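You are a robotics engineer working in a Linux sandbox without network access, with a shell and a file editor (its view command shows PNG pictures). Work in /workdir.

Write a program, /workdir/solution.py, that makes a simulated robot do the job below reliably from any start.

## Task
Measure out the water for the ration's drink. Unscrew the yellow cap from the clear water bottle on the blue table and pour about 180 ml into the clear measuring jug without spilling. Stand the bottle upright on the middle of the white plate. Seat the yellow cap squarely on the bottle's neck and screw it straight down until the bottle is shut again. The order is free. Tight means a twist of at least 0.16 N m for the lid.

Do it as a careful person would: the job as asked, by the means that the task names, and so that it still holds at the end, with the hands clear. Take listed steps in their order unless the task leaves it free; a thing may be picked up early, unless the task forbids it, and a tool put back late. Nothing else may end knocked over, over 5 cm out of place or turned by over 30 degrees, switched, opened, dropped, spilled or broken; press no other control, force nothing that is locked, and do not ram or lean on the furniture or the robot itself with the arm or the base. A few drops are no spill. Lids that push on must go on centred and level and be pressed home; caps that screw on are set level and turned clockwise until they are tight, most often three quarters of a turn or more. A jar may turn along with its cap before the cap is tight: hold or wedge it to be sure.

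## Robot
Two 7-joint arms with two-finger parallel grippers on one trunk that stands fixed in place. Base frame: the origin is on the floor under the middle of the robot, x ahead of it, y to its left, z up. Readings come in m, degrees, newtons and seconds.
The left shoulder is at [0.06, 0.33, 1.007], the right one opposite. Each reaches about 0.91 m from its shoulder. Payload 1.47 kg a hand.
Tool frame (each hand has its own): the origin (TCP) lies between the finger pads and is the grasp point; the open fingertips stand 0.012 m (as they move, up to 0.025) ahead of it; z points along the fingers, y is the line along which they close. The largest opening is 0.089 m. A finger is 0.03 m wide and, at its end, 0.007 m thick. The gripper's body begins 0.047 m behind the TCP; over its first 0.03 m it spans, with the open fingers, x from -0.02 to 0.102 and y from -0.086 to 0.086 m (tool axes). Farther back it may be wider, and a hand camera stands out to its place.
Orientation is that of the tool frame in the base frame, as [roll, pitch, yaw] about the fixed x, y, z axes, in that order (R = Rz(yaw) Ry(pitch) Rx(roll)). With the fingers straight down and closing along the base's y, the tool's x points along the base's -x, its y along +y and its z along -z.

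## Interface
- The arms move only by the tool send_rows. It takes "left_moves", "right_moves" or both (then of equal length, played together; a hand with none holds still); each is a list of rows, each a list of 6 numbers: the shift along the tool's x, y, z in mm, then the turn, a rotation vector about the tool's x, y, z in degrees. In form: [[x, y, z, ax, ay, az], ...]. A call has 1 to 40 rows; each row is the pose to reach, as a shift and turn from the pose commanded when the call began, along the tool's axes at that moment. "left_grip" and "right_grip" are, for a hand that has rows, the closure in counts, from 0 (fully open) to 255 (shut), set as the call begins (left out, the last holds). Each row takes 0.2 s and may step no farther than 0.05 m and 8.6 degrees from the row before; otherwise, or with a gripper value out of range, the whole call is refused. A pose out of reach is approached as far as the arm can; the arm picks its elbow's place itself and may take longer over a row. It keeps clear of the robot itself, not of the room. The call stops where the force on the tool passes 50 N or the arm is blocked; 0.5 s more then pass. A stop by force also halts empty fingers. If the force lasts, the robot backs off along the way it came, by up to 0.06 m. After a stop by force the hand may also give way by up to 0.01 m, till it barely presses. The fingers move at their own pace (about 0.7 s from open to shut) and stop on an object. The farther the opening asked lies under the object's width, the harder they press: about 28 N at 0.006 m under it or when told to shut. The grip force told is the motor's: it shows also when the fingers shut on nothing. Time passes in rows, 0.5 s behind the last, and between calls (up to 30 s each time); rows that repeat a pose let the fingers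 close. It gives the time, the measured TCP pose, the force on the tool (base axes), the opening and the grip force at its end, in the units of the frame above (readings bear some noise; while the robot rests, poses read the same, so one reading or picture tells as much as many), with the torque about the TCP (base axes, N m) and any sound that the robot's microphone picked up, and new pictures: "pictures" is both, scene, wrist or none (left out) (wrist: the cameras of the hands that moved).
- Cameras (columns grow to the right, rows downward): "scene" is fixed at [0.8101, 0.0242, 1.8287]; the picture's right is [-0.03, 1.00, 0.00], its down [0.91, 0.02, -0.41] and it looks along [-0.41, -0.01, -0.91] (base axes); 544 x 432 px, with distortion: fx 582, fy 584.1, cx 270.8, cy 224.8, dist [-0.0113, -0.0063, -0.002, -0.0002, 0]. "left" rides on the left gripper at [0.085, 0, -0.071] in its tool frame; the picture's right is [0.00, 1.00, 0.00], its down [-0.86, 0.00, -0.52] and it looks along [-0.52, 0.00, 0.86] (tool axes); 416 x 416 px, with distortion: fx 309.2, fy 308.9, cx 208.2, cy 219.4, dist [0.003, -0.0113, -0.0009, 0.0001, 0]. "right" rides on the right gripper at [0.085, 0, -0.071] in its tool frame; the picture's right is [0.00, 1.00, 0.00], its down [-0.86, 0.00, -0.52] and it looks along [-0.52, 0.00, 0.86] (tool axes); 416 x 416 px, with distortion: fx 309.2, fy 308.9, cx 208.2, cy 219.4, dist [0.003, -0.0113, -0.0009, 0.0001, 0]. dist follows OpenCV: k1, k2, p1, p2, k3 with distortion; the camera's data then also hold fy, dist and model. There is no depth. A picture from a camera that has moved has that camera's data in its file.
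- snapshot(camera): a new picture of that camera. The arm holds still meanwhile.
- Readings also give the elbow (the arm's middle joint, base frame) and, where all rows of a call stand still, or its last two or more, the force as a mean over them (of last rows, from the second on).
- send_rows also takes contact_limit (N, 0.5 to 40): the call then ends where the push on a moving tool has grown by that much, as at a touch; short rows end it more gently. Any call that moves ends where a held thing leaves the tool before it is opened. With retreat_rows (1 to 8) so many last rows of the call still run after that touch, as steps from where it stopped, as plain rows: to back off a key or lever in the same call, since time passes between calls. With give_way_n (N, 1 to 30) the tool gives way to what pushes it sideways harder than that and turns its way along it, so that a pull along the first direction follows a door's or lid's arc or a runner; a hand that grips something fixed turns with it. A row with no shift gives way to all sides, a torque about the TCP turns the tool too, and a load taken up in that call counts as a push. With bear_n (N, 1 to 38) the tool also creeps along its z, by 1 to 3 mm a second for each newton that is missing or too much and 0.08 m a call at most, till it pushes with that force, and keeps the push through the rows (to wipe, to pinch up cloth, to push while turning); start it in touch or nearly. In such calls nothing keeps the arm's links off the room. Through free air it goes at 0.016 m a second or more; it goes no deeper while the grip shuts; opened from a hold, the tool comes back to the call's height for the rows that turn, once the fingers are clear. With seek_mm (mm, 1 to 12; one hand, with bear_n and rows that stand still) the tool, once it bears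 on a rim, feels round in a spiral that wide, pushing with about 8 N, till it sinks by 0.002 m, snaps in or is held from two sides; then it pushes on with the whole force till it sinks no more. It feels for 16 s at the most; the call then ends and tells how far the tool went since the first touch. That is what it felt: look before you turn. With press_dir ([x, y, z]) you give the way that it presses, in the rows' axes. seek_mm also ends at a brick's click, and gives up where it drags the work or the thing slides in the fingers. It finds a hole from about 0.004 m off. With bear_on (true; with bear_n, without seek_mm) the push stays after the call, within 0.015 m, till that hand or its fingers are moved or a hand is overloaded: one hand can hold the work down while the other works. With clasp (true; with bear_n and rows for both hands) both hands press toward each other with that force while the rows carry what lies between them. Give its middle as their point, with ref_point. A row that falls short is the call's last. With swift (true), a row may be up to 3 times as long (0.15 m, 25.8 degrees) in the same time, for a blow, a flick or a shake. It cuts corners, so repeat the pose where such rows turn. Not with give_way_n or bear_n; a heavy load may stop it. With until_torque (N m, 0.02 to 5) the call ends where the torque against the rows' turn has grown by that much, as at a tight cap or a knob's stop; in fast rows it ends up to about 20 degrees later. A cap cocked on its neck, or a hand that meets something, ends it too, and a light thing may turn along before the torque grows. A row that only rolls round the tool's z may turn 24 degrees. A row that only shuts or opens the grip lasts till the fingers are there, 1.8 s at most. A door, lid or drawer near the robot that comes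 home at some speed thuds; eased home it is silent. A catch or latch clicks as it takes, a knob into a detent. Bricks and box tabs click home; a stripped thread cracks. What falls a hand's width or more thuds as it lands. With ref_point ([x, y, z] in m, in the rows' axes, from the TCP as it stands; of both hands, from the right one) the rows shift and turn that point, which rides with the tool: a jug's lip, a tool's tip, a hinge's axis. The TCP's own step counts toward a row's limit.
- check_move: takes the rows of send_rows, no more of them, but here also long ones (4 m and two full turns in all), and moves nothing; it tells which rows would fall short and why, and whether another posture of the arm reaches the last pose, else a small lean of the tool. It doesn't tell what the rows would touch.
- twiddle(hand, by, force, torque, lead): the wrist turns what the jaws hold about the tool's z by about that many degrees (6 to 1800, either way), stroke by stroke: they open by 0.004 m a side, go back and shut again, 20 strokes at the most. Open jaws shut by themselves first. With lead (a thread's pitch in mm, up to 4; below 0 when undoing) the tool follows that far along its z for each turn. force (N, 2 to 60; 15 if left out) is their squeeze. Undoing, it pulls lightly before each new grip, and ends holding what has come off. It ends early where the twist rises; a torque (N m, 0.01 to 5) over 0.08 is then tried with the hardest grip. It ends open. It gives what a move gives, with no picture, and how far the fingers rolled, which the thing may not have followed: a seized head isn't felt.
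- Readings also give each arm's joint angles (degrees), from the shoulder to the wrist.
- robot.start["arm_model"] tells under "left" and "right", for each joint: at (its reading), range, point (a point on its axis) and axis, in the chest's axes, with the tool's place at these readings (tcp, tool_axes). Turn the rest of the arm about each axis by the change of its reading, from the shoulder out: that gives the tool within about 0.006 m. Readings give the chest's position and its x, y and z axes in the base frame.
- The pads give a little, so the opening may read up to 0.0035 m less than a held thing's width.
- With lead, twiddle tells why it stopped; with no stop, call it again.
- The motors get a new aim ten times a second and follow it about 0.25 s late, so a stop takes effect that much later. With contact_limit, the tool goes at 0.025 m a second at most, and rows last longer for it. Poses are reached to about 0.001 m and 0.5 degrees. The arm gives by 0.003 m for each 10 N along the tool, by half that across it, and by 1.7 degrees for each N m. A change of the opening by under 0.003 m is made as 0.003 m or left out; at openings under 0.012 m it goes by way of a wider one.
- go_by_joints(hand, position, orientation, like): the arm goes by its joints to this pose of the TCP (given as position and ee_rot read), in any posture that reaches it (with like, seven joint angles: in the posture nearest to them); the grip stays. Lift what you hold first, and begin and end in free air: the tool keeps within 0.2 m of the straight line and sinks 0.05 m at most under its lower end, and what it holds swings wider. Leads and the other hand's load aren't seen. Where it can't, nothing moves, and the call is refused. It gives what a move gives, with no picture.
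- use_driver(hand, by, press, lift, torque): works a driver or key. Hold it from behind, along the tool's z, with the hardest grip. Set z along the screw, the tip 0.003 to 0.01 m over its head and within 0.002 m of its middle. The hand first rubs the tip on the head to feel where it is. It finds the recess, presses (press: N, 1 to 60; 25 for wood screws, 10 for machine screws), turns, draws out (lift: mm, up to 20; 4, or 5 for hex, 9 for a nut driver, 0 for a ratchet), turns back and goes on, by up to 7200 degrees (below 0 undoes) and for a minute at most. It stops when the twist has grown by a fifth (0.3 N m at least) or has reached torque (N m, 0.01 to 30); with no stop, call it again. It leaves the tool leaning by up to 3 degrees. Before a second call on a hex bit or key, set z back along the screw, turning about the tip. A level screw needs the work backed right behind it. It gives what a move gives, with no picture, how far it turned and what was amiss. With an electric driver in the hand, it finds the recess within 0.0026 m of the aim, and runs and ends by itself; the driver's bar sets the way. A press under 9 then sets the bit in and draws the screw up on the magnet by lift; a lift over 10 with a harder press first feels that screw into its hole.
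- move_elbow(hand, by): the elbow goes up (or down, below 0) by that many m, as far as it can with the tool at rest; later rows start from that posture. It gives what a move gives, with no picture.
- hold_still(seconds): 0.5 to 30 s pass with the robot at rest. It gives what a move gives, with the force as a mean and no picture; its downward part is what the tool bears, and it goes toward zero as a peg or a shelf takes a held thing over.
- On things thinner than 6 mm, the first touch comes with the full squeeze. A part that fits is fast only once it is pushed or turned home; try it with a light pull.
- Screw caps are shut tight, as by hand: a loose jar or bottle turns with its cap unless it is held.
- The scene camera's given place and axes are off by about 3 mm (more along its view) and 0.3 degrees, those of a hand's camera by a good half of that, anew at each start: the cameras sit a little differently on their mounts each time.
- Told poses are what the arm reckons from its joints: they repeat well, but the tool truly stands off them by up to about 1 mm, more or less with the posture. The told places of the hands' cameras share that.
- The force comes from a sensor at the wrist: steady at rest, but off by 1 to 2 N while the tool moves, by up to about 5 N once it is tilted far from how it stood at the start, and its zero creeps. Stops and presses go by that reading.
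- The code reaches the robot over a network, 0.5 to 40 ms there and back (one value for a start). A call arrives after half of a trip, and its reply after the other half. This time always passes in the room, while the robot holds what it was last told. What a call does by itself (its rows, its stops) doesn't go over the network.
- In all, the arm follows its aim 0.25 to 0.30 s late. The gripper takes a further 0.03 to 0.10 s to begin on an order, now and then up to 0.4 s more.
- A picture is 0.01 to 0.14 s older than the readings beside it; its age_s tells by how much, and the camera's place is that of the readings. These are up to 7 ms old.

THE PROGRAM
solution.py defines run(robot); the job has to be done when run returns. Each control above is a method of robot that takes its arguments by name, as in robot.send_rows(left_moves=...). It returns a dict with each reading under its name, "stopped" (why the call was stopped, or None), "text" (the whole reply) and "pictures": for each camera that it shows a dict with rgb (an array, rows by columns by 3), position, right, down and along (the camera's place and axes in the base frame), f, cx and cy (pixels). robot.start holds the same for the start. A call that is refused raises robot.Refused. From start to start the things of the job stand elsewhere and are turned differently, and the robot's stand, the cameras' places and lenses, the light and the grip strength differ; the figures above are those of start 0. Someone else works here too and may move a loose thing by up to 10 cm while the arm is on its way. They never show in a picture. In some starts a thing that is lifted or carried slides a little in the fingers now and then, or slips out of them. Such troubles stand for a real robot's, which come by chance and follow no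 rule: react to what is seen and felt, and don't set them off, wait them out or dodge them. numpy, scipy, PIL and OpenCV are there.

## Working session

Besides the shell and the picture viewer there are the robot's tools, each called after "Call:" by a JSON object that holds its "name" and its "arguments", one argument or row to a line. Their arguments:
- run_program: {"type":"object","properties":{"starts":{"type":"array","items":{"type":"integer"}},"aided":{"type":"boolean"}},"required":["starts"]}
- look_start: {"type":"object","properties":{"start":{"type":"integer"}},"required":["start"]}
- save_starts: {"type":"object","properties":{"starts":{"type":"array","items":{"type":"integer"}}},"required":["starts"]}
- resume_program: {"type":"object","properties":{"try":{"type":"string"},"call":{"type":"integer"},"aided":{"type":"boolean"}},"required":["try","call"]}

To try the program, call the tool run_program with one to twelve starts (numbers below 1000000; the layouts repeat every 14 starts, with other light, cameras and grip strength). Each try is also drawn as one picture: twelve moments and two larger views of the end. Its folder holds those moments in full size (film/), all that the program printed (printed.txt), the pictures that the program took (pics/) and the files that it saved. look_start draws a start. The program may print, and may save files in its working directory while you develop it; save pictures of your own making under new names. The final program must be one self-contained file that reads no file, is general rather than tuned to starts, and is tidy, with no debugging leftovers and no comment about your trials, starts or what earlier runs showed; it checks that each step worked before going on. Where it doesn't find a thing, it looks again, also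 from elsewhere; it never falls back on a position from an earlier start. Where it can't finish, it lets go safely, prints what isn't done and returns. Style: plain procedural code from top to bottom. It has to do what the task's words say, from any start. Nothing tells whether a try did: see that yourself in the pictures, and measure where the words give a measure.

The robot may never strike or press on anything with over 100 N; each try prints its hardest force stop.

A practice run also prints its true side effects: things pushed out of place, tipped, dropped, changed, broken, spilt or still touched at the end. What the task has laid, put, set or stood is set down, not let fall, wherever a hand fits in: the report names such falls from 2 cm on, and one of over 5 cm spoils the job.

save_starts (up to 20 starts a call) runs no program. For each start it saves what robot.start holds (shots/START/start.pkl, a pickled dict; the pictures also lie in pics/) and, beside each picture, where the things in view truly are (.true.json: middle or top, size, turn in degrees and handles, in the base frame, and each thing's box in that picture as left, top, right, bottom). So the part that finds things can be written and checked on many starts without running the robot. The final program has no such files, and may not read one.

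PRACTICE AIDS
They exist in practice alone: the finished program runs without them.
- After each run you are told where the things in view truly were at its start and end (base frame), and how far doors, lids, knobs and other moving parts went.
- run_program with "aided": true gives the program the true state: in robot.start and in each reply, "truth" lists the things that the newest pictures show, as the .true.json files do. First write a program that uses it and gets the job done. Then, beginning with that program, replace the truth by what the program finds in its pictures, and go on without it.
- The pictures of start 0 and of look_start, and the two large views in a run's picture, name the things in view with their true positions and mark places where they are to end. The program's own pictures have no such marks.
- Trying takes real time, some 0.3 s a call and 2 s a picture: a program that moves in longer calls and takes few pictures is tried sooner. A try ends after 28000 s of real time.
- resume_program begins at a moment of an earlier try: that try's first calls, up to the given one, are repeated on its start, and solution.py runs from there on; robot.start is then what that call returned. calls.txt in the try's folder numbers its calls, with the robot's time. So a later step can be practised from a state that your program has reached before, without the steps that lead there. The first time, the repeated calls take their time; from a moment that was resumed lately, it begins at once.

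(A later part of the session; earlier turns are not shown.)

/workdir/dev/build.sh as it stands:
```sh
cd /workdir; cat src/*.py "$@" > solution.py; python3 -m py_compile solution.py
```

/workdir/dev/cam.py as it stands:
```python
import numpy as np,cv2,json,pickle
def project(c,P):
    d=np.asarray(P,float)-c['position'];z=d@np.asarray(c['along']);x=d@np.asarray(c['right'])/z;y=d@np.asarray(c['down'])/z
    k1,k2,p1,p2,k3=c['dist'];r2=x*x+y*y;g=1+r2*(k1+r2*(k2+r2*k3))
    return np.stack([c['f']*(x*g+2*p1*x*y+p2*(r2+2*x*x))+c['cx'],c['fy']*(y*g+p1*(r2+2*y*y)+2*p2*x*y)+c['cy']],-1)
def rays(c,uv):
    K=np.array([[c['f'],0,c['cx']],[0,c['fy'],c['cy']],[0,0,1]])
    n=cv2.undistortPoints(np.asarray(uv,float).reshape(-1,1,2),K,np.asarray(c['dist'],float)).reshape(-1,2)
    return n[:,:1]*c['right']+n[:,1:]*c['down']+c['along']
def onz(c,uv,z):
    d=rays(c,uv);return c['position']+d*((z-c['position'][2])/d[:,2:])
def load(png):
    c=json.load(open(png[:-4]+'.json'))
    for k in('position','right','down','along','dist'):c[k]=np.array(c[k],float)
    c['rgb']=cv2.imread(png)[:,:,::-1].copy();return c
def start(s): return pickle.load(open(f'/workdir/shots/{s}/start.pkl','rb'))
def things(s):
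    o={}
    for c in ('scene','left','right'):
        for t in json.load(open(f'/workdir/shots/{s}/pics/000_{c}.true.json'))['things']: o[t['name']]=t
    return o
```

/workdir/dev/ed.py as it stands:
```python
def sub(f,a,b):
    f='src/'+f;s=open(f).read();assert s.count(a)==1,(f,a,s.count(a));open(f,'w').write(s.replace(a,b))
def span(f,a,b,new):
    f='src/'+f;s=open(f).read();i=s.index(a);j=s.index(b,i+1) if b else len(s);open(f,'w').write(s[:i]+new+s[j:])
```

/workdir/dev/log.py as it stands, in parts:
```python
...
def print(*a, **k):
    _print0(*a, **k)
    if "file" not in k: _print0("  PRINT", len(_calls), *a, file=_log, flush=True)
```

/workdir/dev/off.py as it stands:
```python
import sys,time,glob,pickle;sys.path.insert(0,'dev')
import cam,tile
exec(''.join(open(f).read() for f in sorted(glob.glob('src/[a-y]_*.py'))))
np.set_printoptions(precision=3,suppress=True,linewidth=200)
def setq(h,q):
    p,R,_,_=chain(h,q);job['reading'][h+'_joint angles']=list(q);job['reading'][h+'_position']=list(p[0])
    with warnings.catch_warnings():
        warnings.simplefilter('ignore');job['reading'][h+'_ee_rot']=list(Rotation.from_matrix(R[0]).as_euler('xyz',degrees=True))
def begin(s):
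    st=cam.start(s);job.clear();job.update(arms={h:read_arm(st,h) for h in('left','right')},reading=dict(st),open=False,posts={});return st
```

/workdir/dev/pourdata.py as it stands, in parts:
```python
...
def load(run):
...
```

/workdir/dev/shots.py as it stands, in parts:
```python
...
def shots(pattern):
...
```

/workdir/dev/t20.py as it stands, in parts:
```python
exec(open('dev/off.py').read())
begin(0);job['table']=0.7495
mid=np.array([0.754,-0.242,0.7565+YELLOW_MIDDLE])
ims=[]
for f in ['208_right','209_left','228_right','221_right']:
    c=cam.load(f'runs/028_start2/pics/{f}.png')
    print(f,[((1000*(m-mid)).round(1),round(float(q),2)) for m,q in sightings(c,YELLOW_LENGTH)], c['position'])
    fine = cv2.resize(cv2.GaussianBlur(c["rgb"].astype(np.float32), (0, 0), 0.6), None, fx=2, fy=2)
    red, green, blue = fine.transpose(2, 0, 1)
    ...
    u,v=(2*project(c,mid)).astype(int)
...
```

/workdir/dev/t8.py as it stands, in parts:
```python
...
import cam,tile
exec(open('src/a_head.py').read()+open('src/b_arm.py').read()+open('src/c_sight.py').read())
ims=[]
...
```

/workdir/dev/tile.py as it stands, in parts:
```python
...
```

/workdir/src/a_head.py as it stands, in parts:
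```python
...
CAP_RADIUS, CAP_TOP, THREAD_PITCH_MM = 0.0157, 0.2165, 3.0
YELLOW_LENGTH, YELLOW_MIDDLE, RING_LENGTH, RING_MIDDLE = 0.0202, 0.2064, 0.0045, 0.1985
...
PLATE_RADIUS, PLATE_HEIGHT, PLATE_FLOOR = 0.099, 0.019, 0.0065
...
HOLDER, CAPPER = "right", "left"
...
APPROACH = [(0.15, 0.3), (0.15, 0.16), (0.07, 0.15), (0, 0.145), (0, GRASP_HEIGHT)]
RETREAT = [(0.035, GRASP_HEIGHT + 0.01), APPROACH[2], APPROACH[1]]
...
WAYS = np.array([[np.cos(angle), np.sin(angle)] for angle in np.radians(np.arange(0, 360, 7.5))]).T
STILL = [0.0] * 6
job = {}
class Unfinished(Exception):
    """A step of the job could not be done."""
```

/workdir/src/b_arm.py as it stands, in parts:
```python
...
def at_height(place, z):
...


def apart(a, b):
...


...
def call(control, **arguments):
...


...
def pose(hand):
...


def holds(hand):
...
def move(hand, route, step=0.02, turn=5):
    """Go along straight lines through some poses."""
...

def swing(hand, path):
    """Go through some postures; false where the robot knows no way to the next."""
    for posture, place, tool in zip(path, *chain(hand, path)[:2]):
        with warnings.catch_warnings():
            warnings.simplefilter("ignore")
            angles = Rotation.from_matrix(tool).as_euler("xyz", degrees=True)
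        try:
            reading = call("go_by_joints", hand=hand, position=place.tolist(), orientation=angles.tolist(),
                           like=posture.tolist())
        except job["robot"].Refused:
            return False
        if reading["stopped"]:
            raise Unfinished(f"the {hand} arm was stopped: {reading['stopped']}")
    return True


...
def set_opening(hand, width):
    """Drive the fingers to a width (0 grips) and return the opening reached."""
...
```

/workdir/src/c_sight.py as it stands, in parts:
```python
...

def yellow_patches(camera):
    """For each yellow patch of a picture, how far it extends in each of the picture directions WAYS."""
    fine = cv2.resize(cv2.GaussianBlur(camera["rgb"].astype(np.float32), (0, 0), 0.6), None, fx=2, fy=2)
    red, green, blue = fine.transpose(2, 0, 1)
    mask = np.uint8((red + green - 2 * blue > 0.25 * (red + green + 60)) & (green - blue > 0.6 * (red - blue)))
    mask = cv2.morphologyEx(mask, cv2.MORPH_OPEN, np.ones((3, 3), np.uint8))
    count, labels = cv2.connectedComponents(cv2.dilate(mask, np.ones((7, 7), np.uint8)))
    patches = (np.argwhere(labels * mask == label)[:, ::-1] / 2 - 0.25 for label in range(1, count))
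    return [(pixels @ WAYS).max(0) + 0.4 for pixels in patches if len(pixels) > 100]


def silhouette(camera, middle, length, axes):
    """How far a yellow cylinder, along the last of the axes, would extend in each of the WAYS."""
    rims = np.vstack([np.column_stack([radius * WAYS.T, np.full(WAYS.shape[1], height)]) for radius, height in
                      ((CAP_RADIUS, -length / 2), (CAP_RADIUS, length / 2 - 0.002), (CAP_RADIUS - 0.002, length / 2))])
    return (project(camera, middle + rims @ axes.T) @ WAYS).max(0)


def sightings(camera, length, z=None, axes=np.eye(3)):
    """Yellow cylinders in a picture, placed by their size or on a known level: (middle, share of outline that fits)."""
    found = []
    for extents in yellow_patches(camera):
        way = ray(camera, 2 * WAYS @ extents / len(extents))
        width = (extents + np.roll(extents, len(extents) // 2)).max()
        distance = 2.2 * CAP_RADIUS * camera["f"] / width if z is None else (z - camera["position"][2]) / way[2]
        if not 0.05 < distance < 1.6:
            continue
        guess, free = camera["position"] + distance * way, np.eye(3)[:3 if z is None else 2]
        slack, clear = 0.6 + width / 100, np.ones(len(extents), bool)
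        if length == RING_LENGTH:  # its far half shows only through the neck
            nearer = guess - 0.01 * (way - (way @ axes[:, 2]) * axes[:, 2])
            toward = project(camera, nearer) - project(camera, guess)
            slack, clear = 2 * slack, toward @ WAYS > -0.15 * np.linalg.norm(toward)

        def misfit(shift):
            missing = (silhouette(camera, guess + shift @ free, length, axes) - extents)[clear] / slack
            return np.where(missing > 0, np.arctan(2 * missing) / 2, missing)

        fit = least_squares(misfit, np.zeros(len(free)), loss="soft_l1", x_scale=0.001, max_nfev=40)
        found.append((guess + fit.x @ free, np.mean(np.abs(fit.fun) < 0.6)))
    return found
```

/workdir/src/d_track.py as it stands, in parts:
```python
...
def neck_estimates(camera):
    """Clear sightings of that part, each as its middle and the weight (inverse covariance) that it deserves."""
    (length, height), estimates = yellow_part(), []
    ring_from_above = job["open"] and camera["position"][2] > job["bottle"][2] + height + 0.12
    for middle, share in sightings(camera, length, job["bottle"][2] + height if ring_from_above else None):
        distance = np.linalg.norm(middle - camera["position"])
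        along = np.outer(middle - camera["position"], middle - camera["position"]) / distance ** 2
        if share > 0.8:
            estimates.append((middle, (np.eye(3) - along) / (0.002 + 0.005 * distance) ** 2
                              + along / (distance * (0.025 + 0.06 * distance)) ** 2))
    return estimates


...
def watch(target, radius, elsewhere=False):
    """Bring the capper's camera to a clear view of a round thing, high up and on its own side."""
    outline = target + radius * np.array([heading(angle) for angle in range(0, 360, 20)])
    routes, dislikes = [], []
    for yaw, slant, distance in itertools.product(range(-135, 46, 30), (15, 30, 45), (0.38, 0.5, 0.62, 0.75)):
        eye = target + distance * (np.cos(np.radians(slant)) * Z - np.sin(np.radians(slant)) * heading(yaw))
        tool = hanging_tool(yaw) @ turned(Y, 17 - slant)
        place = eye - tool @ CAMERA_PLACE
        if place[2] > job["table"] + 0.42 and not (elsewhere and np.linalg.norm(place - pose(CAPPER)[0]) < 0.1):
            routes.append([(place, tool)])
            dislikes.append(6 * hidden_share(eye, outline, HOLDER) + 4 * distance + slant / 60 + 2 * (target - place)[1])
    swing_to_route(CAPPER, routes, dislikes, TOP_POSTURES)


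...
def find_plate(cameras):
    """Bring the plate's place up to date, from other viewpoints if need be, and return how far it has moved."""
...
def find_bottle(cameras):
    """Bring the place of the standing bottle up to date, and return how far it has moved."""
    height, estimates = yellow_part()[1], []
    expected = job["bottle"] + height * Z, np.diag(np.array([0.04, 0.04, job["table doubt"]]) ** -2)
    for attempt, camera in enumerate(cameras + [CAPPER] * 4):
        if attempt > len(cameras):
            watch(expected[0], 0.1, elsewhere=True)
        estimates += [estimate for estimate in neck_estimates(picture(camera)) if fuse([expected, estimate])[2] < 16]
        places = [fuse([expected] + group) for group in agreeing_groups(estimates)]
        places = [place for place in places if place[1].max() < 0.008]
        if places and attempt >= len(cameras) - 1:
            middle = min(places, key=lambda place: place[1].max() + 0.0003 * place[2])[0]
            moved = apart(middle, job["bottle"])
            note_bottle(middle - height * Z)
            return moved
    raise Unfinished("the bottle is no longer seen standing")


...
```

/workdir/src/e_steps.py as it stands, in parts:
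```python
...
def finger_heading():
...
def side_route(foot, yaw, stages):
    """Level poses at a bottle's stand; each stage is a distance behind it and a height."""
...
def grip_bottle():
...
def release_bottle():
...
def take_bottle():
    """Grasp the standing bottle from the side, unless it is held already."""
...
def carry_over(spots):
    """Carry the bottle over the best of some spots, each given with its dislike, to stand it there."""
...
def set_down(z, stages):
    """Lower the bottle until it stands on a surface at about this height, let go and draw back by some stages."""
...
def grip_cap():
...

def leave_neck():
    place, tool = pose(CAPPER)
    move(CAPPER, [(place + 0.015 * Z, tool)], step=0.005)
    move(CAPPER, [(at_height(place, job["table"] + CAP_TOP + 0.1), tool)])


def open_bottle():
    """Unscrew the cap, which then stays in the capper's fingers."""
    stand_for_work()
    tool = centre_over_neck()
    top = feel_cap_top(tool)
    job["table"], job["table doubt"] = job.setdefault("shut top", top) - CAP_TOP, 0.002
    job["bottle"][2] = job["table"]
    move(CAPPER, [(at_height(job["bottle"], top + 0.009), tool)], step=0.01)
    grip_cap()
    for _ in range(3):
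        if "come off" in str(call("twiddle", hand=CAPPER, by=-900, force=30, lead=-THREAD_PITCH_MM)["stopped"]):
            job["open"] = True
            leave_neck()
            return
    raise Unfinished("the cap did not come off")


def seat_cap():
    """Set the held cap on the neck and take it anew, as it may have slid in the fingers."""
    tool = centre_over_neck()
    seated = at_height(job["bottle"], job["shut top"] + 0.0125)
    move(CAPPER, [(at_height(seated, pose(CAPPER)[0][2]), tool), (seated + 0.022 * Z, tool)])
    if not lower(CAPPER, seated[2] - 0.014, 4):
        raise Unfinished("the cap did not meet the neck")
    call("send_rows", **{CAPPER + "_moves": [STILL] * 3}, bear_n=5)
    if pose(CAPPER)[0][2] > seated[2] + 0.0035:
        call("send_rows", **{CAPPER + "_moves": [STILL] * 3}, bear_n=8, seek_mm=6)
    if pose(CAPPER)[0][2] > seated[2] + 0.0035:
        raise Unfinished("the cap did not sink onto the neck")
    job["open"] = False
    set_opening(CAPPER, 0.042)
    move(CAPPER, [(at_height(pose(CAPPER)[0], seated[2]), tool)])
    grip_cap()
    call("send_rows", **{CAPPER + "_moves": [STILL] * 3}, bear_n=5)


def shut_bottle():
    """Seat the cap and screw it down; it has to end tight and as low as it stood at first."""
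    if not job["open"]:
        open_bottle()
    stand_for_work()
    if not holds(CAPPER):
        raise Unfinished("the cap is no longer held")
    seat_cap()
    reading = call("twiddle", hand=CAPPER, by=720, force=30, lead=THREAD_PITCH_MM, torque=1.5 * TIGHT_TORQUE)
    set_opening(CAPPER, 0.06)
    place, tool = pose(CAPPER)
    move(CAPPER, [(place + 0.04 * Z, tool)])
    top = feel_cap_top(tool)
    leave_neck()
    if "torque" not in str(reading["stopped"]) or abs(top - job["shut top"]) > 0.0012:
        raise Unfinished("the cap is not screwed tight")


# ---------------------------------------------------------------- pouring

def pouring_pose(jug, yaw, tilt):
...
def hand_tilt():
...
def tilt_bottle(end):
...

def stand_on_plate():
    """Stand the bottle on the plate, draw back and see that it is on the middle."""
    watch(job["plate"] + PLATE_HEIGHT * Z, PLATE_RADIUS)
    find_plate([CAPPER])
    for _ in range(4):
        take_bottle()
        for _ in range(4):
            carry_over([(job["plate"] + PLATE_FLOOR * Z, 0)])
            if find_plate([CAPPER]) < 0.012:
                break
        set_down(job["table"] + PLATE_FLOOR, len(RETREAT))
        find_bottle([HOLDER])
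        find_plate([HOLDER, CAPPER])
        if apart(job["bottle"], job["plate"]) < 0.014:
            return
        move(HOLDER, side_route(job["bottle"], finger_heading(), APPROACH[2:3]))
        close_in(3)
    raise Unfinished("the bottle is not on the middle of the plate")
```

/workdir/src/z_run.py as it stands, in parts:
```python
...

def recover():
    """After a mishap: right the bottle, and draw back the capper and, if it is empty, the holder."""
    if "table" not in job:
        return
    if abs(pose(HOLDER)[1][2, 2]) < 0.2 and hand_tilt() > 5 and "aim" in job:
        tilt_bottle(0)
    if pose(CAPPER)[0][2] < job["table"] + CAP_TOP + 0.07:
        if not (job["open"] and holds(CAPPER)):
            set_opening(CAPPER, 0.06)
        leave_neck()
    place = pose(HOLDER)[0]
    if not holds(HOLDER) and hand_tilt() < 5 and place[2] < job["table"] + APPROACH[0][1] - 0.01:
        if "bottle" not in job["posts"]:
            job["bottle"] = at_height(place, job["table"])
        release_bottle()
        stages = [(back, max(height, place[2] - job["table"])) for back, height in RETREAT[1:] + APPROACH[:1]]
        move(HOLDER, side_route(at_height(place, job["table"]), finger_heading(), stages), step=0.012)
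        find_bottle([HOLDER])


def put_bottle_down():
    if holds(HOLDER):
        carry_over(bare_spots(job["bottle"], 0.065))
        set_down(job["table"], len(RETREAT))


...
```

View /workdir/dev/v.png

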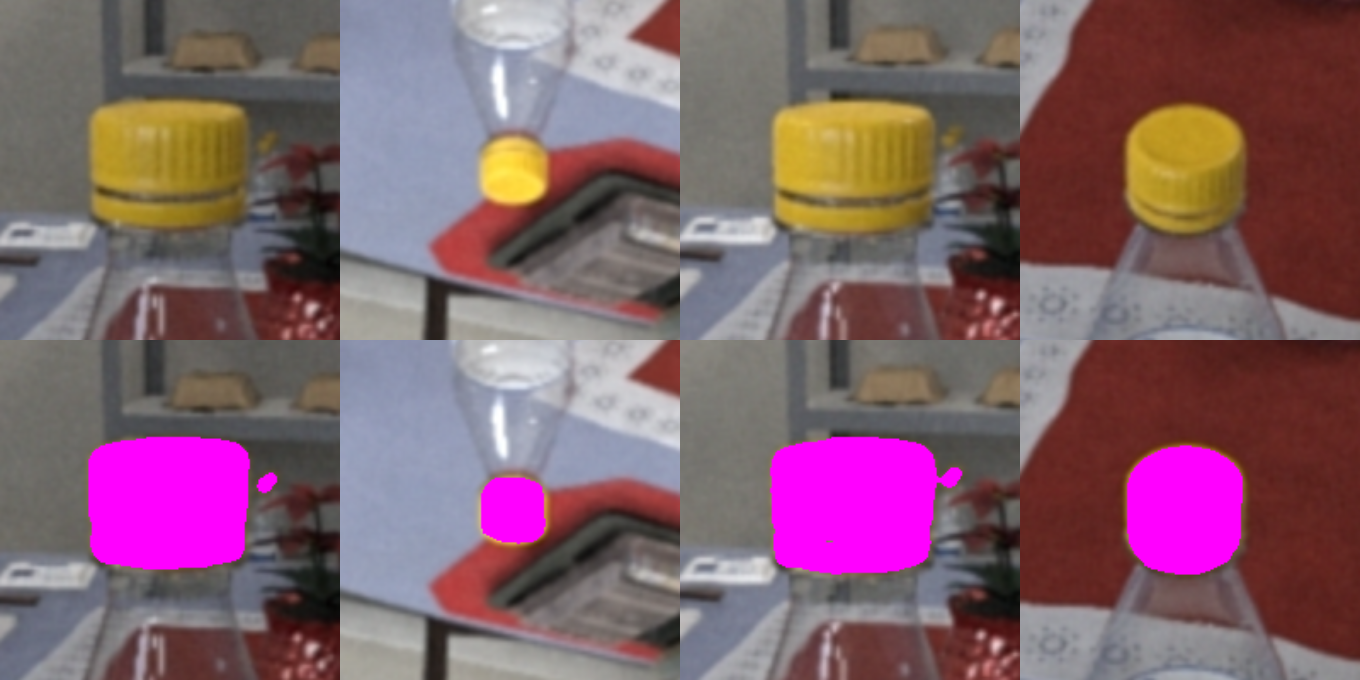

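```bash
cd /workdir && python3 - <<'E'
exec(open('dev/ed.py').read())
span('c_sight.py','def yellow_patches','def silhouette','''def without_specks(patch):
    """A patch with whatever clings to it by a much thinner part taken off."""
    depth = cv2.distanceTransform(cv2.morphologyEx(patch, cv2.MORPH_CLOSE, np.ones((9, 9))), cv2.DIST_L2, 5)
    least = 0.3 * depth.max()
    return patch * (cv2.distanceTransform(np.uint8(depth < least), cv2.DIST_L2, 5) < 1.5 * least + 1)


def yellow_patches(camera, solid):
    """For each yellow patch of a picture, how far it extends in each of the picture directions WAYS."""
    fine = cv2.resize(cv2.GaussianBlur(camera["rgb"].astype(np.float32), (0, 0), 0.6), None, fx=2, fy=2)
    red, green, blue = fine.transpose(2, 0, 1)
    mask = np.uint8((red + green - 2 * blue > 0.25 * (red + green + 60)) & (green - blue > 0.6 * (red - blue)))
    mask = cv2.morphologyEx(mask, cv2.MORPH_OPEN, np.ones((3, 3)))
    count, labels = cv2.connectedComponents(cv2.dilate(mask, np.ones((7, 7))))
    patches = [patch for patch in (mask * (labels == label) for label in range(1, count)) if patch.sum() > 100]
    return [((np.argwhere(without_specks(patch) if solid else patch)[:, ::-1] / 2 - 0.25) @ WAYS).max(0) + 0.4
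            for patch in patches]


''')
sub('c_sight.py','for extents in yellow_patches(camera):','for extents in yellow_patches(camera, length != RING_LENGTH):')
sub('d_track.py','''        if share > 0.8:
''','''        is_held_cap = job["open"] and np.linalg.norm((np.eye(3) - along) @ (pose(CAPPER)[0] - middle)) < 0.03
        if share > 0.8 and not is_held_cap:
''')
sub('d_track.py','''enumerate(cameras + [CAPPER] * 4):
        if attempt > len(cameras):
''','''enumerate(cameras + [CAPPER, "scene"] + [CAPPER] * 3):
        if attempt > len(cameras) + 1:
''')
sub('d_track.py','(15, 30, 45), (0.38, 0.5, 0.62, 0.75)):','(15, 30, 45, 60), (0.38, 0.5, 0.62, 0.78)):')
sub('d_track.py','np.linalg.norm(place - pose(CAPPER)[0]) < 0.1)','np.linalg.norm(place - pose(CAPPER)[0]) < 0.07)')
sub('d_track.py','4 * distance + slant / 60 + 2','4 * distance + (slant / 50) ** 2 + 2')
span('e_steps.py','    call("send_rows", **{CAPPER + "_moves": [STILL] * 3}, bear_n=5)\n    if pose','def shut_bottle','''    if pose(CAPPER)[0][2] > seated[2] + 0.0035:
        call("send_rows", **{CAPPER + "_moves": [STILL] * 3}, bear_n=8, seek_mm=6)
    if pose(CAPPER)[0][2] > seated[2] + 0.0035:
        raise Unfinished("the cap did not sink onto the neck")
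    job["open"] = False
    set_opening(CAPPER, 0.042)
    place = pose(CAPPER)[0]
    for z in (seated[2] + 0.004, seated[2]):
        move(CAPPER, [(at_height(place, z), tool)])
    grip_cap()
    call("send_rows", **{CAPPER + "_moves": [STILL] * 3}, bear_n=5)


''')
sub('e_steps.py','''        raise Unfinished("the cap is not screwed tight")
''','''        raise Unfinished("the cap is not screwed tight")
    release_bottle()
    move(HOLDER, side_route(job["bottle"], finger_heading(), APPROACH[-1:]))
    grip_bottle()
''')
span('e_steps.py','def stand_on_plate',None,'''def stand_on_plate():
    """Stand the bottle on the plate, draw back and see that it is on the middle."""
    for _ in range(4):
        if holds(HOLDER):
            watch(job["plate"] + PLATE_HEIGHT * Z, PLATE_RADIUS)
            find_plate([CAPPER])
            for _ in range(4):
                carry_over([(job["plate"] + PLATE_FLOOR * Z, 0)])
                if find_plate([CAPPER]) < 0.012:
                    break
            set_down(job["table"] + PLATE_FLOOR, len(RETREAT))
        find_bottle([HOLDER])
        find_plate([HOLDER, CAPPER])
        if apart(job["bottle"], job["plate"]) < 0.014:
            return
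        rise(HOLDER)
        take_bottle()
    raise Unfinished("the bottle is not on the middle of the plate")
''')
span('e_steps.py','def leave_neck','def open_bottle','')
s=open('src/e_steps.py').read().replace('leave_neck()','rise(CAPPER)');open('src/e_steps.py','w').write(s)
sub('b_arm.py','def swing(hand, path):','''def rise(hand):
    """Go straight up, gently at first, to well above everything on the table."""
    place, tool = pose(hand)
    if place[2] < job["table"] + CAP_TOP + 0.08:
        move(hand, [(place + 0.015 * Z, tool)], step=0.005)
        move(hand, [(at_height(place, job["table"] + CAP_TOP + 0.1), tool)])


def swing(hand, path):''')
span('z_run.py','def recover','def put_bottle_down','''def recover():
    """After a mishap: right the bottle, and raise the capper and, if it is empty, the holder."""
    if "table" not in job:
        return
    if "aim" in job and hand_tilt() > 5:
        tilt_bottle(0)
    if not (job["open"] and holds(CAPPER)):
        set_opening(CAPPER, 0.06)
    rise(CAPPER)
    if not holds(HOLDER):
        if "bottle" not in job["posts"]:
            job["bottle"] = at_height(pose(HOLDER)[0], job["table"])
        release_bottle()
        rise(HOLDER)


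''')
sub('z_run.py','leave_neck()','rise(CAPPER)')
E
sh dev/build.sh dev/log.py; python3 dev/t20.py; cat > dev/t24.py <<'E'
exec(open('dev/off.py').read())
from shots import *
begin(0);job['table']=0.7495
out={}
for s in shots(sys.argv[1]):
    if 'lid' not in s['truth'] or 'water bottle' not in s['truth']:continue
    b=s['truth']['water bottle'];l=s['truth']['lid']
    if apart(b['centre'],l['centre'])>0.003 or b['tilt']>2 or l['foot_top_z'][1]-b['foot_top_z'][0]>0.222:continue
    c=cam.load(s['file']);mid=np.array([*b['centre'][:2],b['foot_top_z'][0]+YELLOW_MIDDLE])
    f=[(q,m-mid) for m,q in sightings(c,YELLOW_LENGTH) if np.linalg.norm(m-mid)<0.1]
    d=np.linalg.norm(mid-c['position'])
    if f:
        q,e=max(f,key=lambda x:x[0]);out.setdefault((s['name'],d<0.22),[]).append([q,1000*np.linalg.norm(e),1000*e@(mid-c['position'])/d])
        if q<0.8:print(s['file'],round(q,2),(1000*e).round(),round(d,2))
for k,v in out.items():v=np.array(v);print(k,len(v),'share',np.percentile(v[:,0],[0,10,50]),'err',np.percentile(v[:,1],[50,90,100]),'bias',np.median(v[:,2]))
E
python3 dev/t24.py 'runs/02[678]*'
```

```text
208_right [(array([ -7.2, -11.8,   3.9]), 0.67)] [ 0.631 -0.431  1.001]
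209_left [(array([-10. ,   2.7,   5.3]), 0.96)] [ 0.325 -0.132  1.207]
228_right [(array([ -6.1, -11.3,   3.7]), 0.65)] [ 0.634 -0.427  1.002]
221_right [(array([-1.7,  0.9,  2. ]), 1.0)] [ 0.634 -0.427  1.141]
runs/026_start9/pics/014_left.png 0.79 [ 1. -1. -1.] 0.34
runs/026_start9/pics/015_left.png 0.79 [ 1. -1. -1.] 0.34
runs/026_start9/pics/018_left.png 0.77 [ 0. -0.  0.] 0.34
runs/026_start9/pics/020_left.png 0.77 [ 0. -0.  0.] 0.34
runs/026_start9/pics/209_right.png 0.6 [-12. -16.   3.] 0.22
runs/026_start9/pics/211_right.png 0.58 [-12. -17.   3.] 0.22
runs/027_start11/pics/024_right.png 0.71 [ 2. -3.  1.] 0.08
runs/027_start4/pics/029_right.png 0.79 [-2. -1.  2.] 0.08
runs/027_start6/pics/050_right.png 0.71 [-0.  4. -3.] 0.07
runs/028_start10/pics/220_left.png 0.77 [-59.  59.  42.] 0.61
runs/028_start2/pics/208_right.png 0.67 [ -7. -12.   4.] 0.23
runs/028_start2/pics/228_right.png 0.65 [ -6. -11.   4.] 0.22
runs/028_start4/pics/212_left.png 0.67 [-1.  0. -4.] 0.29
('right', np.False_) 41 share [0.583 0.958 1.   ] err [ 5.205 19.811 22.505] bias -4.957976411569344
('left', np.False_) 27 share [0.667 0.771 0.958] err [ 4.624 39.687 93.116] bias -4.00296587357082
('scene', np.False_) 5 share [0.979 0.987 1.   ] err [41.772 52.159 52.921] bias 24.35997186075319
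('right', np.True_) 22 share [0.708 0.794 0.969] err [2.273 4.435 5.498] bias -0.799427972424047
('left', np.True_) 20 share [0.875 0.896 0.969] err [3.293 4.834 7.661] bias 2.4615123881821983
```

```bash
cd /workdir && python3 - <<'E'
exec(open('dev/ed.py').read())
span('c_sight.py','def without_specks','def yellow_patches','''def without_specks(patch):
    """A patch with whatever clings to it by a much thinner part taken off."""
    depth = cv2.distanceTransform(cv2.morphologyEx(patch, cv2.MORPH_CLOSE, np.ones((7, 7))), cv2.DIST_L2, 5)
    least = 0.3 * depth.max()
    return patch * (cv2.distanceTransform(np.uint8(depth < least), cv2.DIST_L2, 5) < 1.1 * least + 0.5)


''')
E
python3 dev/t24.py 'runs/02[678]*'; cat > dev/t20.py <<'E'
exec(open('dev/off.py').read())
begin(0);job['table']=0.7495
ims=[]
for f in sys.argv[1:]:
    c=cam.load(f)
    import json
    fine = cv2.resize(cv2.GaussianBlur(c["rgb"].astype(np.float32), (0, 0), 0.6), None, fx=2, fy=2)
    red, green, blue = fine.transpose(2, 0, 1)
    mask = np.uint8((red + green - 2 * blue > 0.25 * (red + green + 60)) & (green - blue > 0.6 * (red - blue)))
    v,u=np.unravel_index(cv2.GaussianBlur(mask*1.0,(0,0),15).argmax(),mask.shape)
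    im=cv2.resize(c['rgb'],None,fx=2,fy=2)[:,:,::-1].copy()
    im2=im.copy();im2[mask>0]=(255,0,255);im2[without_specks(mask)>0]=(255,255,0)
    pad=lambda a:cv2.resize(cv2.copyMakeBorder(a,200,200,200,200,0)[v+80:v+320,u+80:u+320],None,fx=1.4,fy=1.4)
    ims.append(np.vstack([pad(im),pad(im2)]))
cv2.imwrite('dev/v.png',np.hstack(ims))
E
python3 dev/t20.py runs/026_start9/pics/209_right.png runs/028_start2/pics/228_right.png runs/027_start6/pics/050_right.png runs/028_start10/pics/220_left.png
```

```text
runs/026_start4/pics/029_right.png 0.56 [-2. -2.  2.] 0.07
runs/026_start9/pics/014_left.png 0.79 [ 1. -1. -1.] 0.34
runs/026_start9/pics/015_left.png 0.79 [ 1. -1. -1.] 0.34
runs/026_start9/pics/018_left.png 0.77 [ 0. -0.  0.] 0.34
runs/026_start9/pics/020_left.png 0.77 [ 0. -0.  0.] 0.34
runs/026_start9/pics/024_right.png 0.6 [-1.  0.  0.] 0.07
runs/027_start11/pics/024_right.png 0.58 [ 2. -3.  1.] 0.08
runs/027_start4/pics/029_right.png 0.58 [-2. -2.  2.] 0.08
runs/027_start6/pics/037_right.png 0.67 [ 2.  4. -3.] 0.07
runs/027_start6/pics/050_right.png 0.56 [-0.  4. -3.] 0.07
runs/028_start10/pics/035_right.png 0.69 [ 1. -1. -1.] 0.08
runs/028_start10/pics/220_left.png 0.77 [-59.  59.  42.] 0.61
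runs/028_start12/pics/024_right.png 0.6 [ 0. -1. -0.] 0.07
runs/028_start4/pics/028_right.png 0.6 [-2. -2.  2.] 0.08
runs/028_start4/pics/212_left.png 0.67 [-1.  0. -4.] 0.29
('right', np.False_) 41 share [0.833 0.958 1.   ] err [ 5.178  8.576 22.505] bias -4.456859595390792
('left', np.False_) 27 share [0.667 0.771 0.958] err [ 4.624 39.687 93.116] bias -4.00296587357082
('scene', np.False_) 5 share [0.979 0.987 1.   ] err [41.772 52.159 52.921] bias 24.35997186075319
('right', np.True_) 22 share [0.562 0.583 0.917] err [2.273 4.435 5.152] bias -0.8056142685204538
('left', np.True_) 20 share [0.875 0.896 0.958] err [3.293 4.834 7.661] bias 2.4615123881821983
```

View /workdir/dev/v.png

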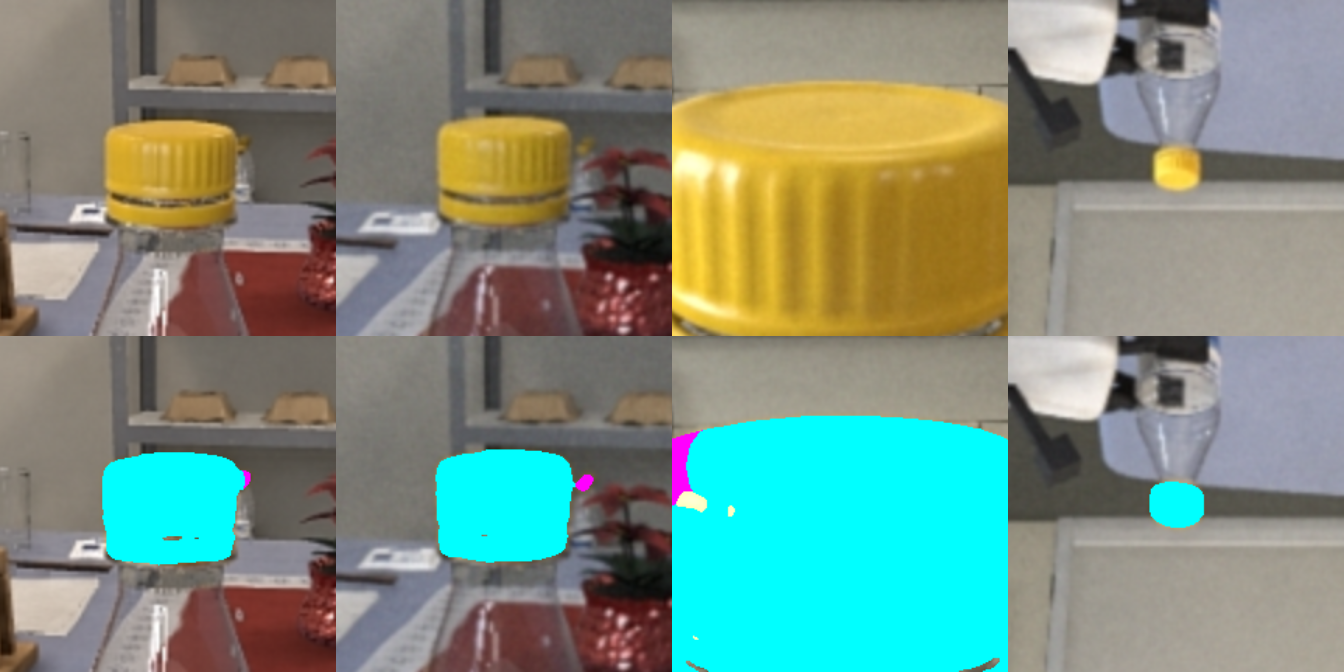

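```bash
cd /workdir && sed -i 's/least = 0.3 \* depth.max()/least = min(0.3 * depth.max(), 9)/' src/c_sight.py && python3 dev/t24.py 'runs/02[678]*' && sh dev/build.sh dev/log.py
```

```text
runs/026_start9/pics/014_left.png 0.79 [ 1. -1. -1.] 0.34
runs/026_start9/pics/015_left.png 0.79 [ 1. -1. -1.] 0.34
runs/026_start9/pics/018_left.png 0.77 [ 0. -0.  0.] 0.34
runs/026_start9/pics/020_left.png 0.77 [ 0. -0.  0.] 0.34
runs/026_start9/pics/209_right.png 0.79 [-6. -8.  2.] 0.22
runs/026_start9/pics/211_right.png 0.79 [-7. -8.  2.] 0.22
runs/028_start10/pics/220_left.png 0.77 [-59.  59.  42.] 0.61
runs/028_start4/pics/212_left.png 0.67 [-1.  0. -4.] 0.29
('right', np.False_) 41 share [0.792 0.958 1.   ] err [ 5.179 10.272 22.505] bias -4.788843256136408
('left', np.False_) 27 share [0.667 0.771 0.958] err [ 4.624 39.687 93.116] bias -4.00296587357082
('scene', np.False_) 5 share [0.979 0.987 1.   ] err [41.772 52.159 52.921] bias 24.35997186075319
('right', np.True_) 22 share [0.896 0.938 0.979] err [2.273 4.435 5.514] bias -0.799427972424047
('left', np.True_) 20 share [0.875 0.894 0.958] err [3.293 4.834 7.661] bias 2.4615123881821983
```

```bash
cd /workdir && sed -i 's/if share > 0.8 and not is_held_cap/if share > 0.75 and not is_held_cap/' src/d_track.py && sh dev/build.sh dev/log.py
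```

```text
(no output)
```

Call:
{"name": "run_program", "arguments": {
  "starts": [14,15,16,17,19,20,21,22,27,38],
  "aided": true
}}

```text
start 14: the program ran to its end; ended at 307 s after 190 calls; force stops 0; side effects: none; picture: runs/029_start14/film.png
truly, at the start (base frame, m): water bottle middle [0.52, -0.004, 0.856], turned 85.0 degrees; measuring jug middle [0.545, 0.195, 0.822], turned -82.0 degrees; side plate middle [0.644, -0.185, 0.76], turned -137.0 degrees; lid middle [0.52, -0.004, 0.96], turned 85.0 degrees
truly, at the end (base frame, m): water bottle middle [0.646, -0.184, 0.863], turned 44.0 degrees; measuring jug middle [0.545, 0.195, 0.822], turned -82.0 degrees; side plate middle [0.644, -0.185, 0.76], turned -137.0 degrees; lid middle [0.646, -0.184, 0.966], turned -112.0 degrees
truly, parts that move: dial turns from 0 (shut) to 355 (open) degrees: 0 at the start, 0 to 0 on the way, 0 at the end; kitchen scale tare button slides from 0 (shut) to 2 (open) mm: -0 at the start, -0 to -0 on the way, -0 at the end
By the bottle's weight, the jug holds 178 ml.
The water is measured out, and the shut bottle stands on the plate.
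calls 190 time 307.2

start 15: the program ran to its end; ended at 343 s after 208 calls; force stops 0; side effects: none; picture: runs/029_start15/film.png
truly, at the start (base frame, m): water bottle middle [0.359, -0.219, 0.856], turned -111.0 degrees; measuring jug middle [0.509, -0.004, 0.822], turned 15.0 degrees; side plate middle [0.33, -0.627, 0.76], turned 132.0 degrees; lid middle [0.359, -0.219, 0.96], turned -111.0 degrees
truly, at the end (base frame, m): water bottle middle [0.329, -0.629, 0.863], turned -173.0 degrees; measuring jug middle [0.509, -0.004, 0.822], turned 15.0 degrees; side plate middle [0.33, -0.627, 0.76], turned 132.0 degrees; lid middle [0.329, -0.629, 0.966], turned -13.0 degrees
truly, parts that move: dial turns from 0 (shut) to 355 (open) degrees: 0 at the start, 0 to 0 on the way, 0 at the end; kitchen scale tare button slides from 0 (shut) to 2 (open) mm: -0 at the start, -0 to -0 on the way, -0 at the end
By the bottle's weight, the jug holds 174 ml.
The water is measured out, and the shut bottle stands on the plate.
calls 208 time 343.0

start 16: the program ran to its end; ended at 312 s after 186 calls; force stops 0; side effects: none; picture: runs/029_start16/film.png
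truly, at the start (base frame, m): water bottle middle [0.443, -0.014, 0.856], turned -136.0 degrees; measuring jug middle [0.425, 0.318, 0.822], turned -84.0 degrees; side plate middle [0.749, -0.243, 0.76], turned 143.0 degrees; lid middle [0.443, -0.014, 0.96], turned -136.0 degrees
truly, at the end (base frame, m): water bottle middle [0.745, -0.243, 0.863], turned -167.0 degrees; measuring jug middle [0.425, 0.318, 0.822], turned -84.0 degrees; side plate middle [0.749, -0.243, 0.76], turned 143.0 degrees; lid middle [0.745, -0.243, 0.966], turned 10.0 degrees
truly, parts that move: dial turns from 0 (shut) to 355 (open) degrees: 0 at the start, 0 to 0 on the way, 0 at the end; kitchen scale tare button slides from 0 (shut) to 2 (open) mm: -0 at the start, -0 to -0 on the way, -0 at the end
By the bottle's weight, the jug holds 181 ml.
The water is measured out, and the shut bottle stands on the plate.
calls 186 time 311.9

start 17: the program ran to its end; ended at 392 s after 217 calls; force stops 0; side effects: none; picture: runs/029_start17/film.png
truly, at the start (base frame, m): water bottle middle [0.729, -0.121, 0.856], turned 125.0 degrees; measuring jug middle [0.431, 0.252, 0.822], turned -119.0 degrees; side plate middle [0.787, -0.319, 0.76], turned -21.0 degrees; lid middle [0.729, -0.121, 0.96], turned 125.0 degrees
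truly, at the end (base frame, m): water bottle middle [0.786, -0.314, 0.863], turned 116.0 degrees; measuring jug middle [0.431, 0.252, 0.822], turned -119.0 degrees; side plate middle [0.787, -0.319, 0.76], turned -21.0 degrees; lid middle [0.786, -0.314, 0.966], turned -30.0 degrees; dial middle [0.587, 0.375, 0.798], turned to 0.0 degrees (shut 0.0, open 355.0); pouch stand middle [0.743, 0.261, 0.8], turned 135.0 degrees; kitchen timer middle [0.587, 0.375, 0.767], turned -45.0 degrees
truly, parts that move: dial turns from 0 (shut) to 355 (open) degrees: 0 at the start, 0 to 0 on the way, 0 at the end; kitchen scale tare button slides from 0 (shut) to 2 (open) mm: -0 at the start, -0 to -0 on the way, -0 at the end
By the bottle's weight, the jug holds 177 ml.
The water is measured out, and the shut bottle stands on the plate.
calls 217 time 391.4

start 19: the program ran to its end; ended at 169 s after 117 calls; force stops 0; side effects: none; picture: runs/029_start19/film.png
truly, at the start (base frame, m): water bottle middle [0.559, -0.066, 0.856], turned 42.0 degrees; measuring jug middle [0.504, 0.232, 0.822], turned -165.0 degrees; side plate middle [0.842, -0.325, 0.76], turned 17.0 degrees; lid middle [0.559, -0.066, 0.96], turned 42.0 degrees
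truly, at the end (base frame, m): water bottle middle [0.574, -0.009, 0.856], turned 25.0 degrees; measuring jug middle [0.504, 0.232, 0.822], turned -165.0 degrees; side plate middle [0.842, -0.325, 0.76], turned 17.0 degrees; lid middle [0.574, -0.009, 0.96], turned 25.0 degrees
truly, parts that move: dial turns from 0 (shut) to 355 (open) degrees: 0 at the start, 0 to 0 on the way, 0 at the end
Trouble: the bottle's neck is not seen from above.
Trouble: the bottle's neck is not seen from above.
Trouble: the bottle's neck is not seen from above.
Not done: opening the bottle, pouring the water, screwing the cap on, standing the bottle on the plate.
calls 117 time 169.4

start 20: the program ran to its end; ended at 367 s after 235 calls; force stops 0; side effects: none; picture: runs/029_start20/film.png
truly, at the start (base frame, m): water bottle middle [0.402, -0.421, 0.856], turned 132.0 degrees; measuring jug middle [0.513, -0.041, 0.822], turned -38.0 degrees; side plate middle [0.319, -0.669, 0.76], turned 138.0 degrees; lid middle [0.402, -0.421, 0.96], turned 132.0 degrees
truly, at the end (base frame, m): water bottle middle [0.338, -0.195, 0.856], turned 140.0 degrees; measuring jug middle [0.513, -0.041, 0.822], turned -38.0 degrees; side plate middle [0.319, -0.669, 0.76], turned 138.0 degrees; lid middle [0.338, -0.195, 0.96], turned -26.0 degrees; pouch stand middle [0.71, -0.29, 0.8], turned 90.0 degrees; dial middle [0.68, -0.1, 0.798], turned to 0.0 degrees (shut 0.0, open 355.0); kitchen timer middle [0.68, -0.1, 0.767], turned -90.0 degrees
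truly, parts that move: dial turns from 0 (shut) to 355 (open) degrees: 0 at the start, 0 to 0 on the way, 0 at the end; kitchen scale tare button slides from 0 (shut) to 2 (open) mm: -0 at the start, -0 to -0 on the way, -0 at the end
By the bottle's weight, the jug holds 182 ml.
Trouble: the plate is no longer seen.
Trouble: the plate is no longer seen.
Trouble: the plate is no longer seen.
Not done: standing the bottle on the plate.
calls 235 time 366.7

start 21: the program ran to its end; ended at 319 s after 191 calls; force stops 0; side effects: none; picture: runs/029_start21/film.png
truly, at the start (base frame, m): water bottle middle [0.619, 0.048, 0.856], turned -159.0 degrees; measuring jug middle [0.536, 0.292, 0.822], turned -137.0 degrees; side plate middle [0.763, -0.189, 0.76], turned 128.0 degrees; lid middle [0.619, 0.048, 0.96], turned -159.0 degrees
truly, at the end (base frame, m): water bottle middle [0.767, -0.193, 0.863], turned 176.0 degrees; measuring jug middle [0.536, 0.292, 0.822], turned -137.0 degrees; side plate middle [0.763, -0.189, 0.76], turned 128.0 degrees; lid middle [0.767, -0.193, 0.966], turned 5.0 degrees
truly, parts that move: dial turns from 0 (shut) to 355 (open) degrees: 0 at the start, 0 to 0 on the way, 0 at the end; kitchen scale tare button slides from 0 (shut) to 2 (open) mm: -0 at the start, -0 to -0 on the way, -0 at the end
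By the bottle's weight, the jug holds 184 ml.
The water is measured out, and the shut bottle stands on the plate.
calls 191 time 319.1

start 22: the program ran to its end; ended at 322 s after 193 calls; force stops 0; side effects: none; picture: runs/029_start22/film.png
truly, at the start (base frame, m): water bottle middle [0.536, -0.078, 0.856], turned -88.0 degrees; measuring jug middle [0.51, 0.283, 0.822], turned -36.0 degrees; side plate middle [0.721, -0.277, 0.76], turned -102.0 degrees; lid middle [0.536, -0.078, 0.96], turned -88.0 degrees
truly, at the end (base frame, m): water bottle middle [0.719, -0.277, 0.863], turned -136.0 degrees; measuring jug middle [0.51, 0.283, 0.822], turned -36.0 degrees; side plate middle [0.721, -0.277, 0.76], turned -102.0 degrees; lid middle [0.719, -0.277, 0.966], turned 36.0 degrees
truly, parts that move: dial turns from 0 (shut) to 355 (open) degrees: 0 at the start, 0 to 0 on the way, 0 at the end; kitchen scale tare button slides from 0 (shut) to 2 (open) mm: -0 at the start, -0 to -0 on the way, -0 at the end
By the bottle's weight, the jug holds 180 ml.
The water is measured out, and the shut bottle stands on the plate.
calls 193 time 322.4

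start 27: the program ran to its end; ended at 355 s after 213 calls; force stops 0; side effects: none; picture: runs/029_start27/film.png
truly, at the start (base frame, m): water bottle middle [0.517, -0.12, 0.856], turned -94.0 degrees; measuring jug middle [0.618, 0.09, 0.822], turned 42.0 degrees; side plate middle [0.66, -0.233, 0.76], turned -136.0 degrees; lid middle [0.517, -0.12, 0.96], turned -94.0 degrees
truly, at the end (base frame, m): water bottle middle [0.657, -0.231, 0.863], turned -118.0 degrees; measuring jug middle [0.618, 0.09, 0.822], turned 42.0 degrees; side plate middle [0.66, -0.233, 0.76], turned -136.0 degrees; lid middle [0.657, -0.231, 0.966], turned 158.0 degrees
truly, parts that move: dial turns from 0 (shut) to 355 (open) degrees: 0 at the start, 0 to 0 on the way, 0 at the end
By the bottle's weight, the jug holds 183 ml.
The water is measured out, and the shut bottle stands on the plate.
calls 213 time 355.0

start 38: the program ran to its end; ended at 317 s after 191 calls; force stops 0; side effects: none; picture: runs/029_start38/film.png
truly, at the start (base frame, m): water bottle middle [0.571, 0.083, 0.856], turned -153.0 degrees; measuring jug middle [0.477, 0.4, 0.822], turned -41.0 degrees; side plate middle [0.774, -0.299, 0.76], turned -44.0 degrees; lid middle [0.571, 0.083, 0.96], turned -153.0 degrees
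truly, at the end (base frame, m): water bottle middle [0.775, -0.305, 0.863], turned 167.0 degrees; measuring jug middle [0.477, 0.4, 0.822], turned -41.0 degrees; side plate middle [0.774, -0.299, 0.76], turned -44.0 degrees; lid middle [0.775, -0.305, 0.966], turned -6.0 degrees; dial middle [0.622, 0.41, 0.798], turned to 0.0 degrees (shut 0.0, open 355.0); pouch stand middle [0.778, 0.297, 0.8], turned 135.0 degrees; kitchen timer middle [0.622, 0.41, 0.767], turned -45.0 degrees
truly, parts that move: dial turns from 0 (shut) to 355 (open) degrees: 0 at the start, 0 to 0 on the way, 0 at the end; kitchen scale tare button slides from 0 (shut) to 2 (open) mm: -0 at the start, -0 to -0 on the way, -0 at the end
By the bottle's weight, the jug holds 182 ml.
The water is measured out, and the shut bottle stands on the plate.
calls 191 time 316.6
```

```bash
cd /workdir; grep -v "^take_b\|^stand_for" runs/029_start19/log.txt | cut -c1-200 | head -50; echo ------; sed -n '1,8p;/^shut_bottle/,$p' runs/029_start20/log.txt | cut -c1-200; grep -h "!!" runs/029*/log.txt
```

```text
watch 0-2 t 4.0 
    ~ true water bottle at [559. -66. 856.   0.] call 3
    ~ true lid at [559. -66. 960.   0.] call 3
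find_jug 2 jug err [-1.4 -0.9 10.1] 0.98 1.00 - 0.87 0.89 0.43 0.59 0.46 0.82 0.85
survey 0 bottle err [-4.3 -2.4 10.1] jug err [-1.4 -0.9 10.1] plate err [-5.3  0.6 10.1]
find_bottle 10 bottle err [-1.5 -8.6  5.2] 1.00 -
find_jug 12 jug err [-1.4 -2.4 10.1] 0.84
find_bottle 14 bottle err [-1.  -2.  -0.8] 0.98 - - 0.98
find_jug 18 jug err [-1.4 -0.9 10.1] 0.84
find_bottle 20 bottle err [ 0.6  0.5 -2.7] 0.98
find_bottle 22 bottle err [ 1.5  1.8 -3.3] 0.96
close_in 10-25 t 23.1 True L [  32    2  -20   76    2  104 -153] R [  39   48  -37  121  122  105 -152]
carry 25-26 t 26.6  L [  32    2  -20   76    2  104 -153] R [  54   30  -38  130  140   82 -151]
   call 28 send_rows right t 38.1 STOP stopped in row 11 (right hand): touch  [0.5743, -0.0082, 0.8357] [1.4, 0.0, 0.1] [-0.14, 0.09, 0.18] 0.0601 None
set_down 26-30 t 42.2 
    ~ true water bottle at [574.  -9. 856.   0.] call 31
    ~ true lid at [574.  -9. 960.   0.] call 31
find_bottle 30 bottle err [ 0.4 -0.3 -0.8] 1.00
find_bottle 32 bottle err [ 1.2  1.4 -3. ] 0.96
close_in 30-35 t 47.1 True L [  32    2  -20   76    2  104 -153] R [  49   43  -32  127  145   91 -154]
    ~ true water bottle inhand [22. -0. -1. -0.] call 39
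  PRINT 57 Trouble: the bottle's neck is not seen from above.
recover 57-60 t 80.5 
  PRINT 84 Trouble: the bottle's neck is not seen from above.
recover 84-87 t 116.3 
  PRINT 109 Trouble: the bottle's neck is not seen from above.
recover 109-112 t 149.2 
carry 112-113 t 151.9  L [30 34  6 53 -3 94 95] R [  53   30  -37  130  140   83 -150]
   call 115 send_rows right t 163.9 STOP stopped in row 12 (right hand): touch  [0.5745, -0.0085, 0.8349] [1.2, -0.2, 0.1] [-0.1, 0.03, 0.19] 0.0601 None
set_down 113-117 t 169.4 
  PRINT 117 Not done: opening the bottle, pouring the water, screwing the cap on, standing the bottle on the plate.
  PRINT 117 calls 117 time 169.4
------
    ~ true water bottle at [ 402. -421.  856.    0.] call 3
    ~ true lid at [ 402. -421.  960.    0.] call 3
watch 4-6 t 10.0 
find_jug 6 jug err [ 0.9 -0.7  0.7] 1.00 1.00 - 1.00 1.00 - 1.00 - 0.67 0.50 0.48 0.48 0.44 0.70 0.50 0.68 0.39 0.76 0.77
survey 0 bottle err [-0.7 -2.3  0.7] jug err [ 0.9 -0.7  0.7] plate err [ 2.3 -0.3  0.7]
find_bottle 20 bottle err [ 0.2  3.6 -1.1] 1.00 -
find_jug 22 jug err [0.9 0.8 0.7] 0.77
find_bottle 24 bottle err [-0.7  0.2  0.4] 0.98 -
shut_bottle 163-189 t 312.3 
watch 189-193 t 317.3 
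    ~ true water bottle inhand [18. -0.  1. -0.] call 194
    ~ true lid at [ 338. -195.  960.    0.] call 194
watch 194-196 t 319.3 
watch 197-199 t 321.3 
watch 200-202 t 323.3 
  PRINT 203 Trouble: the plate is no longer seen.
recover 203-204 t 324.5 
watch 204-206 t 327.2 
watch 207-209 t 330.0 
watch 210-212 t 332.9 
watch 213-215 t 335.8 
  PRINT 216 Trouble: the plate is no longer seen.
recover 216-217 t 337.8 
watch 217-219 t 340.6 
watch 220-222 t 342.6 
watch 223-225 t 344.8 
watch 226-228 t 347.5 
  PRINT 229 Trouble: the plate is no longer seen.
recover 229-230 t 349.5 
carry 230-231 t 351.6  L [  51   39   54   47  -38   78 -167] R [ -91   37   67  151   46   72 -149]
   call 233 send_rows right t 361.4 STOP stopped in row 4 (right hand): touch  [0.3382, -0.1956, 0.8396] [-0.4, 1.3, -0.6] [0.11, 0.02, -0.06] 0.0589 None
set_down 231-235 t 366.7 
  PRINT 235 Not done: standing the bottle on the plate.
  PRINT 235 calls 235 time 366.7
```

```bash
cd /workdir && python3 dev/tile.py 4 0.9 $(ls runs/029_start19/pics/*.png | tail -22 | head -8) $(ls runs/029_start20/pics/*.png | tail -14 | head -8)
```

```text
(no output)
```

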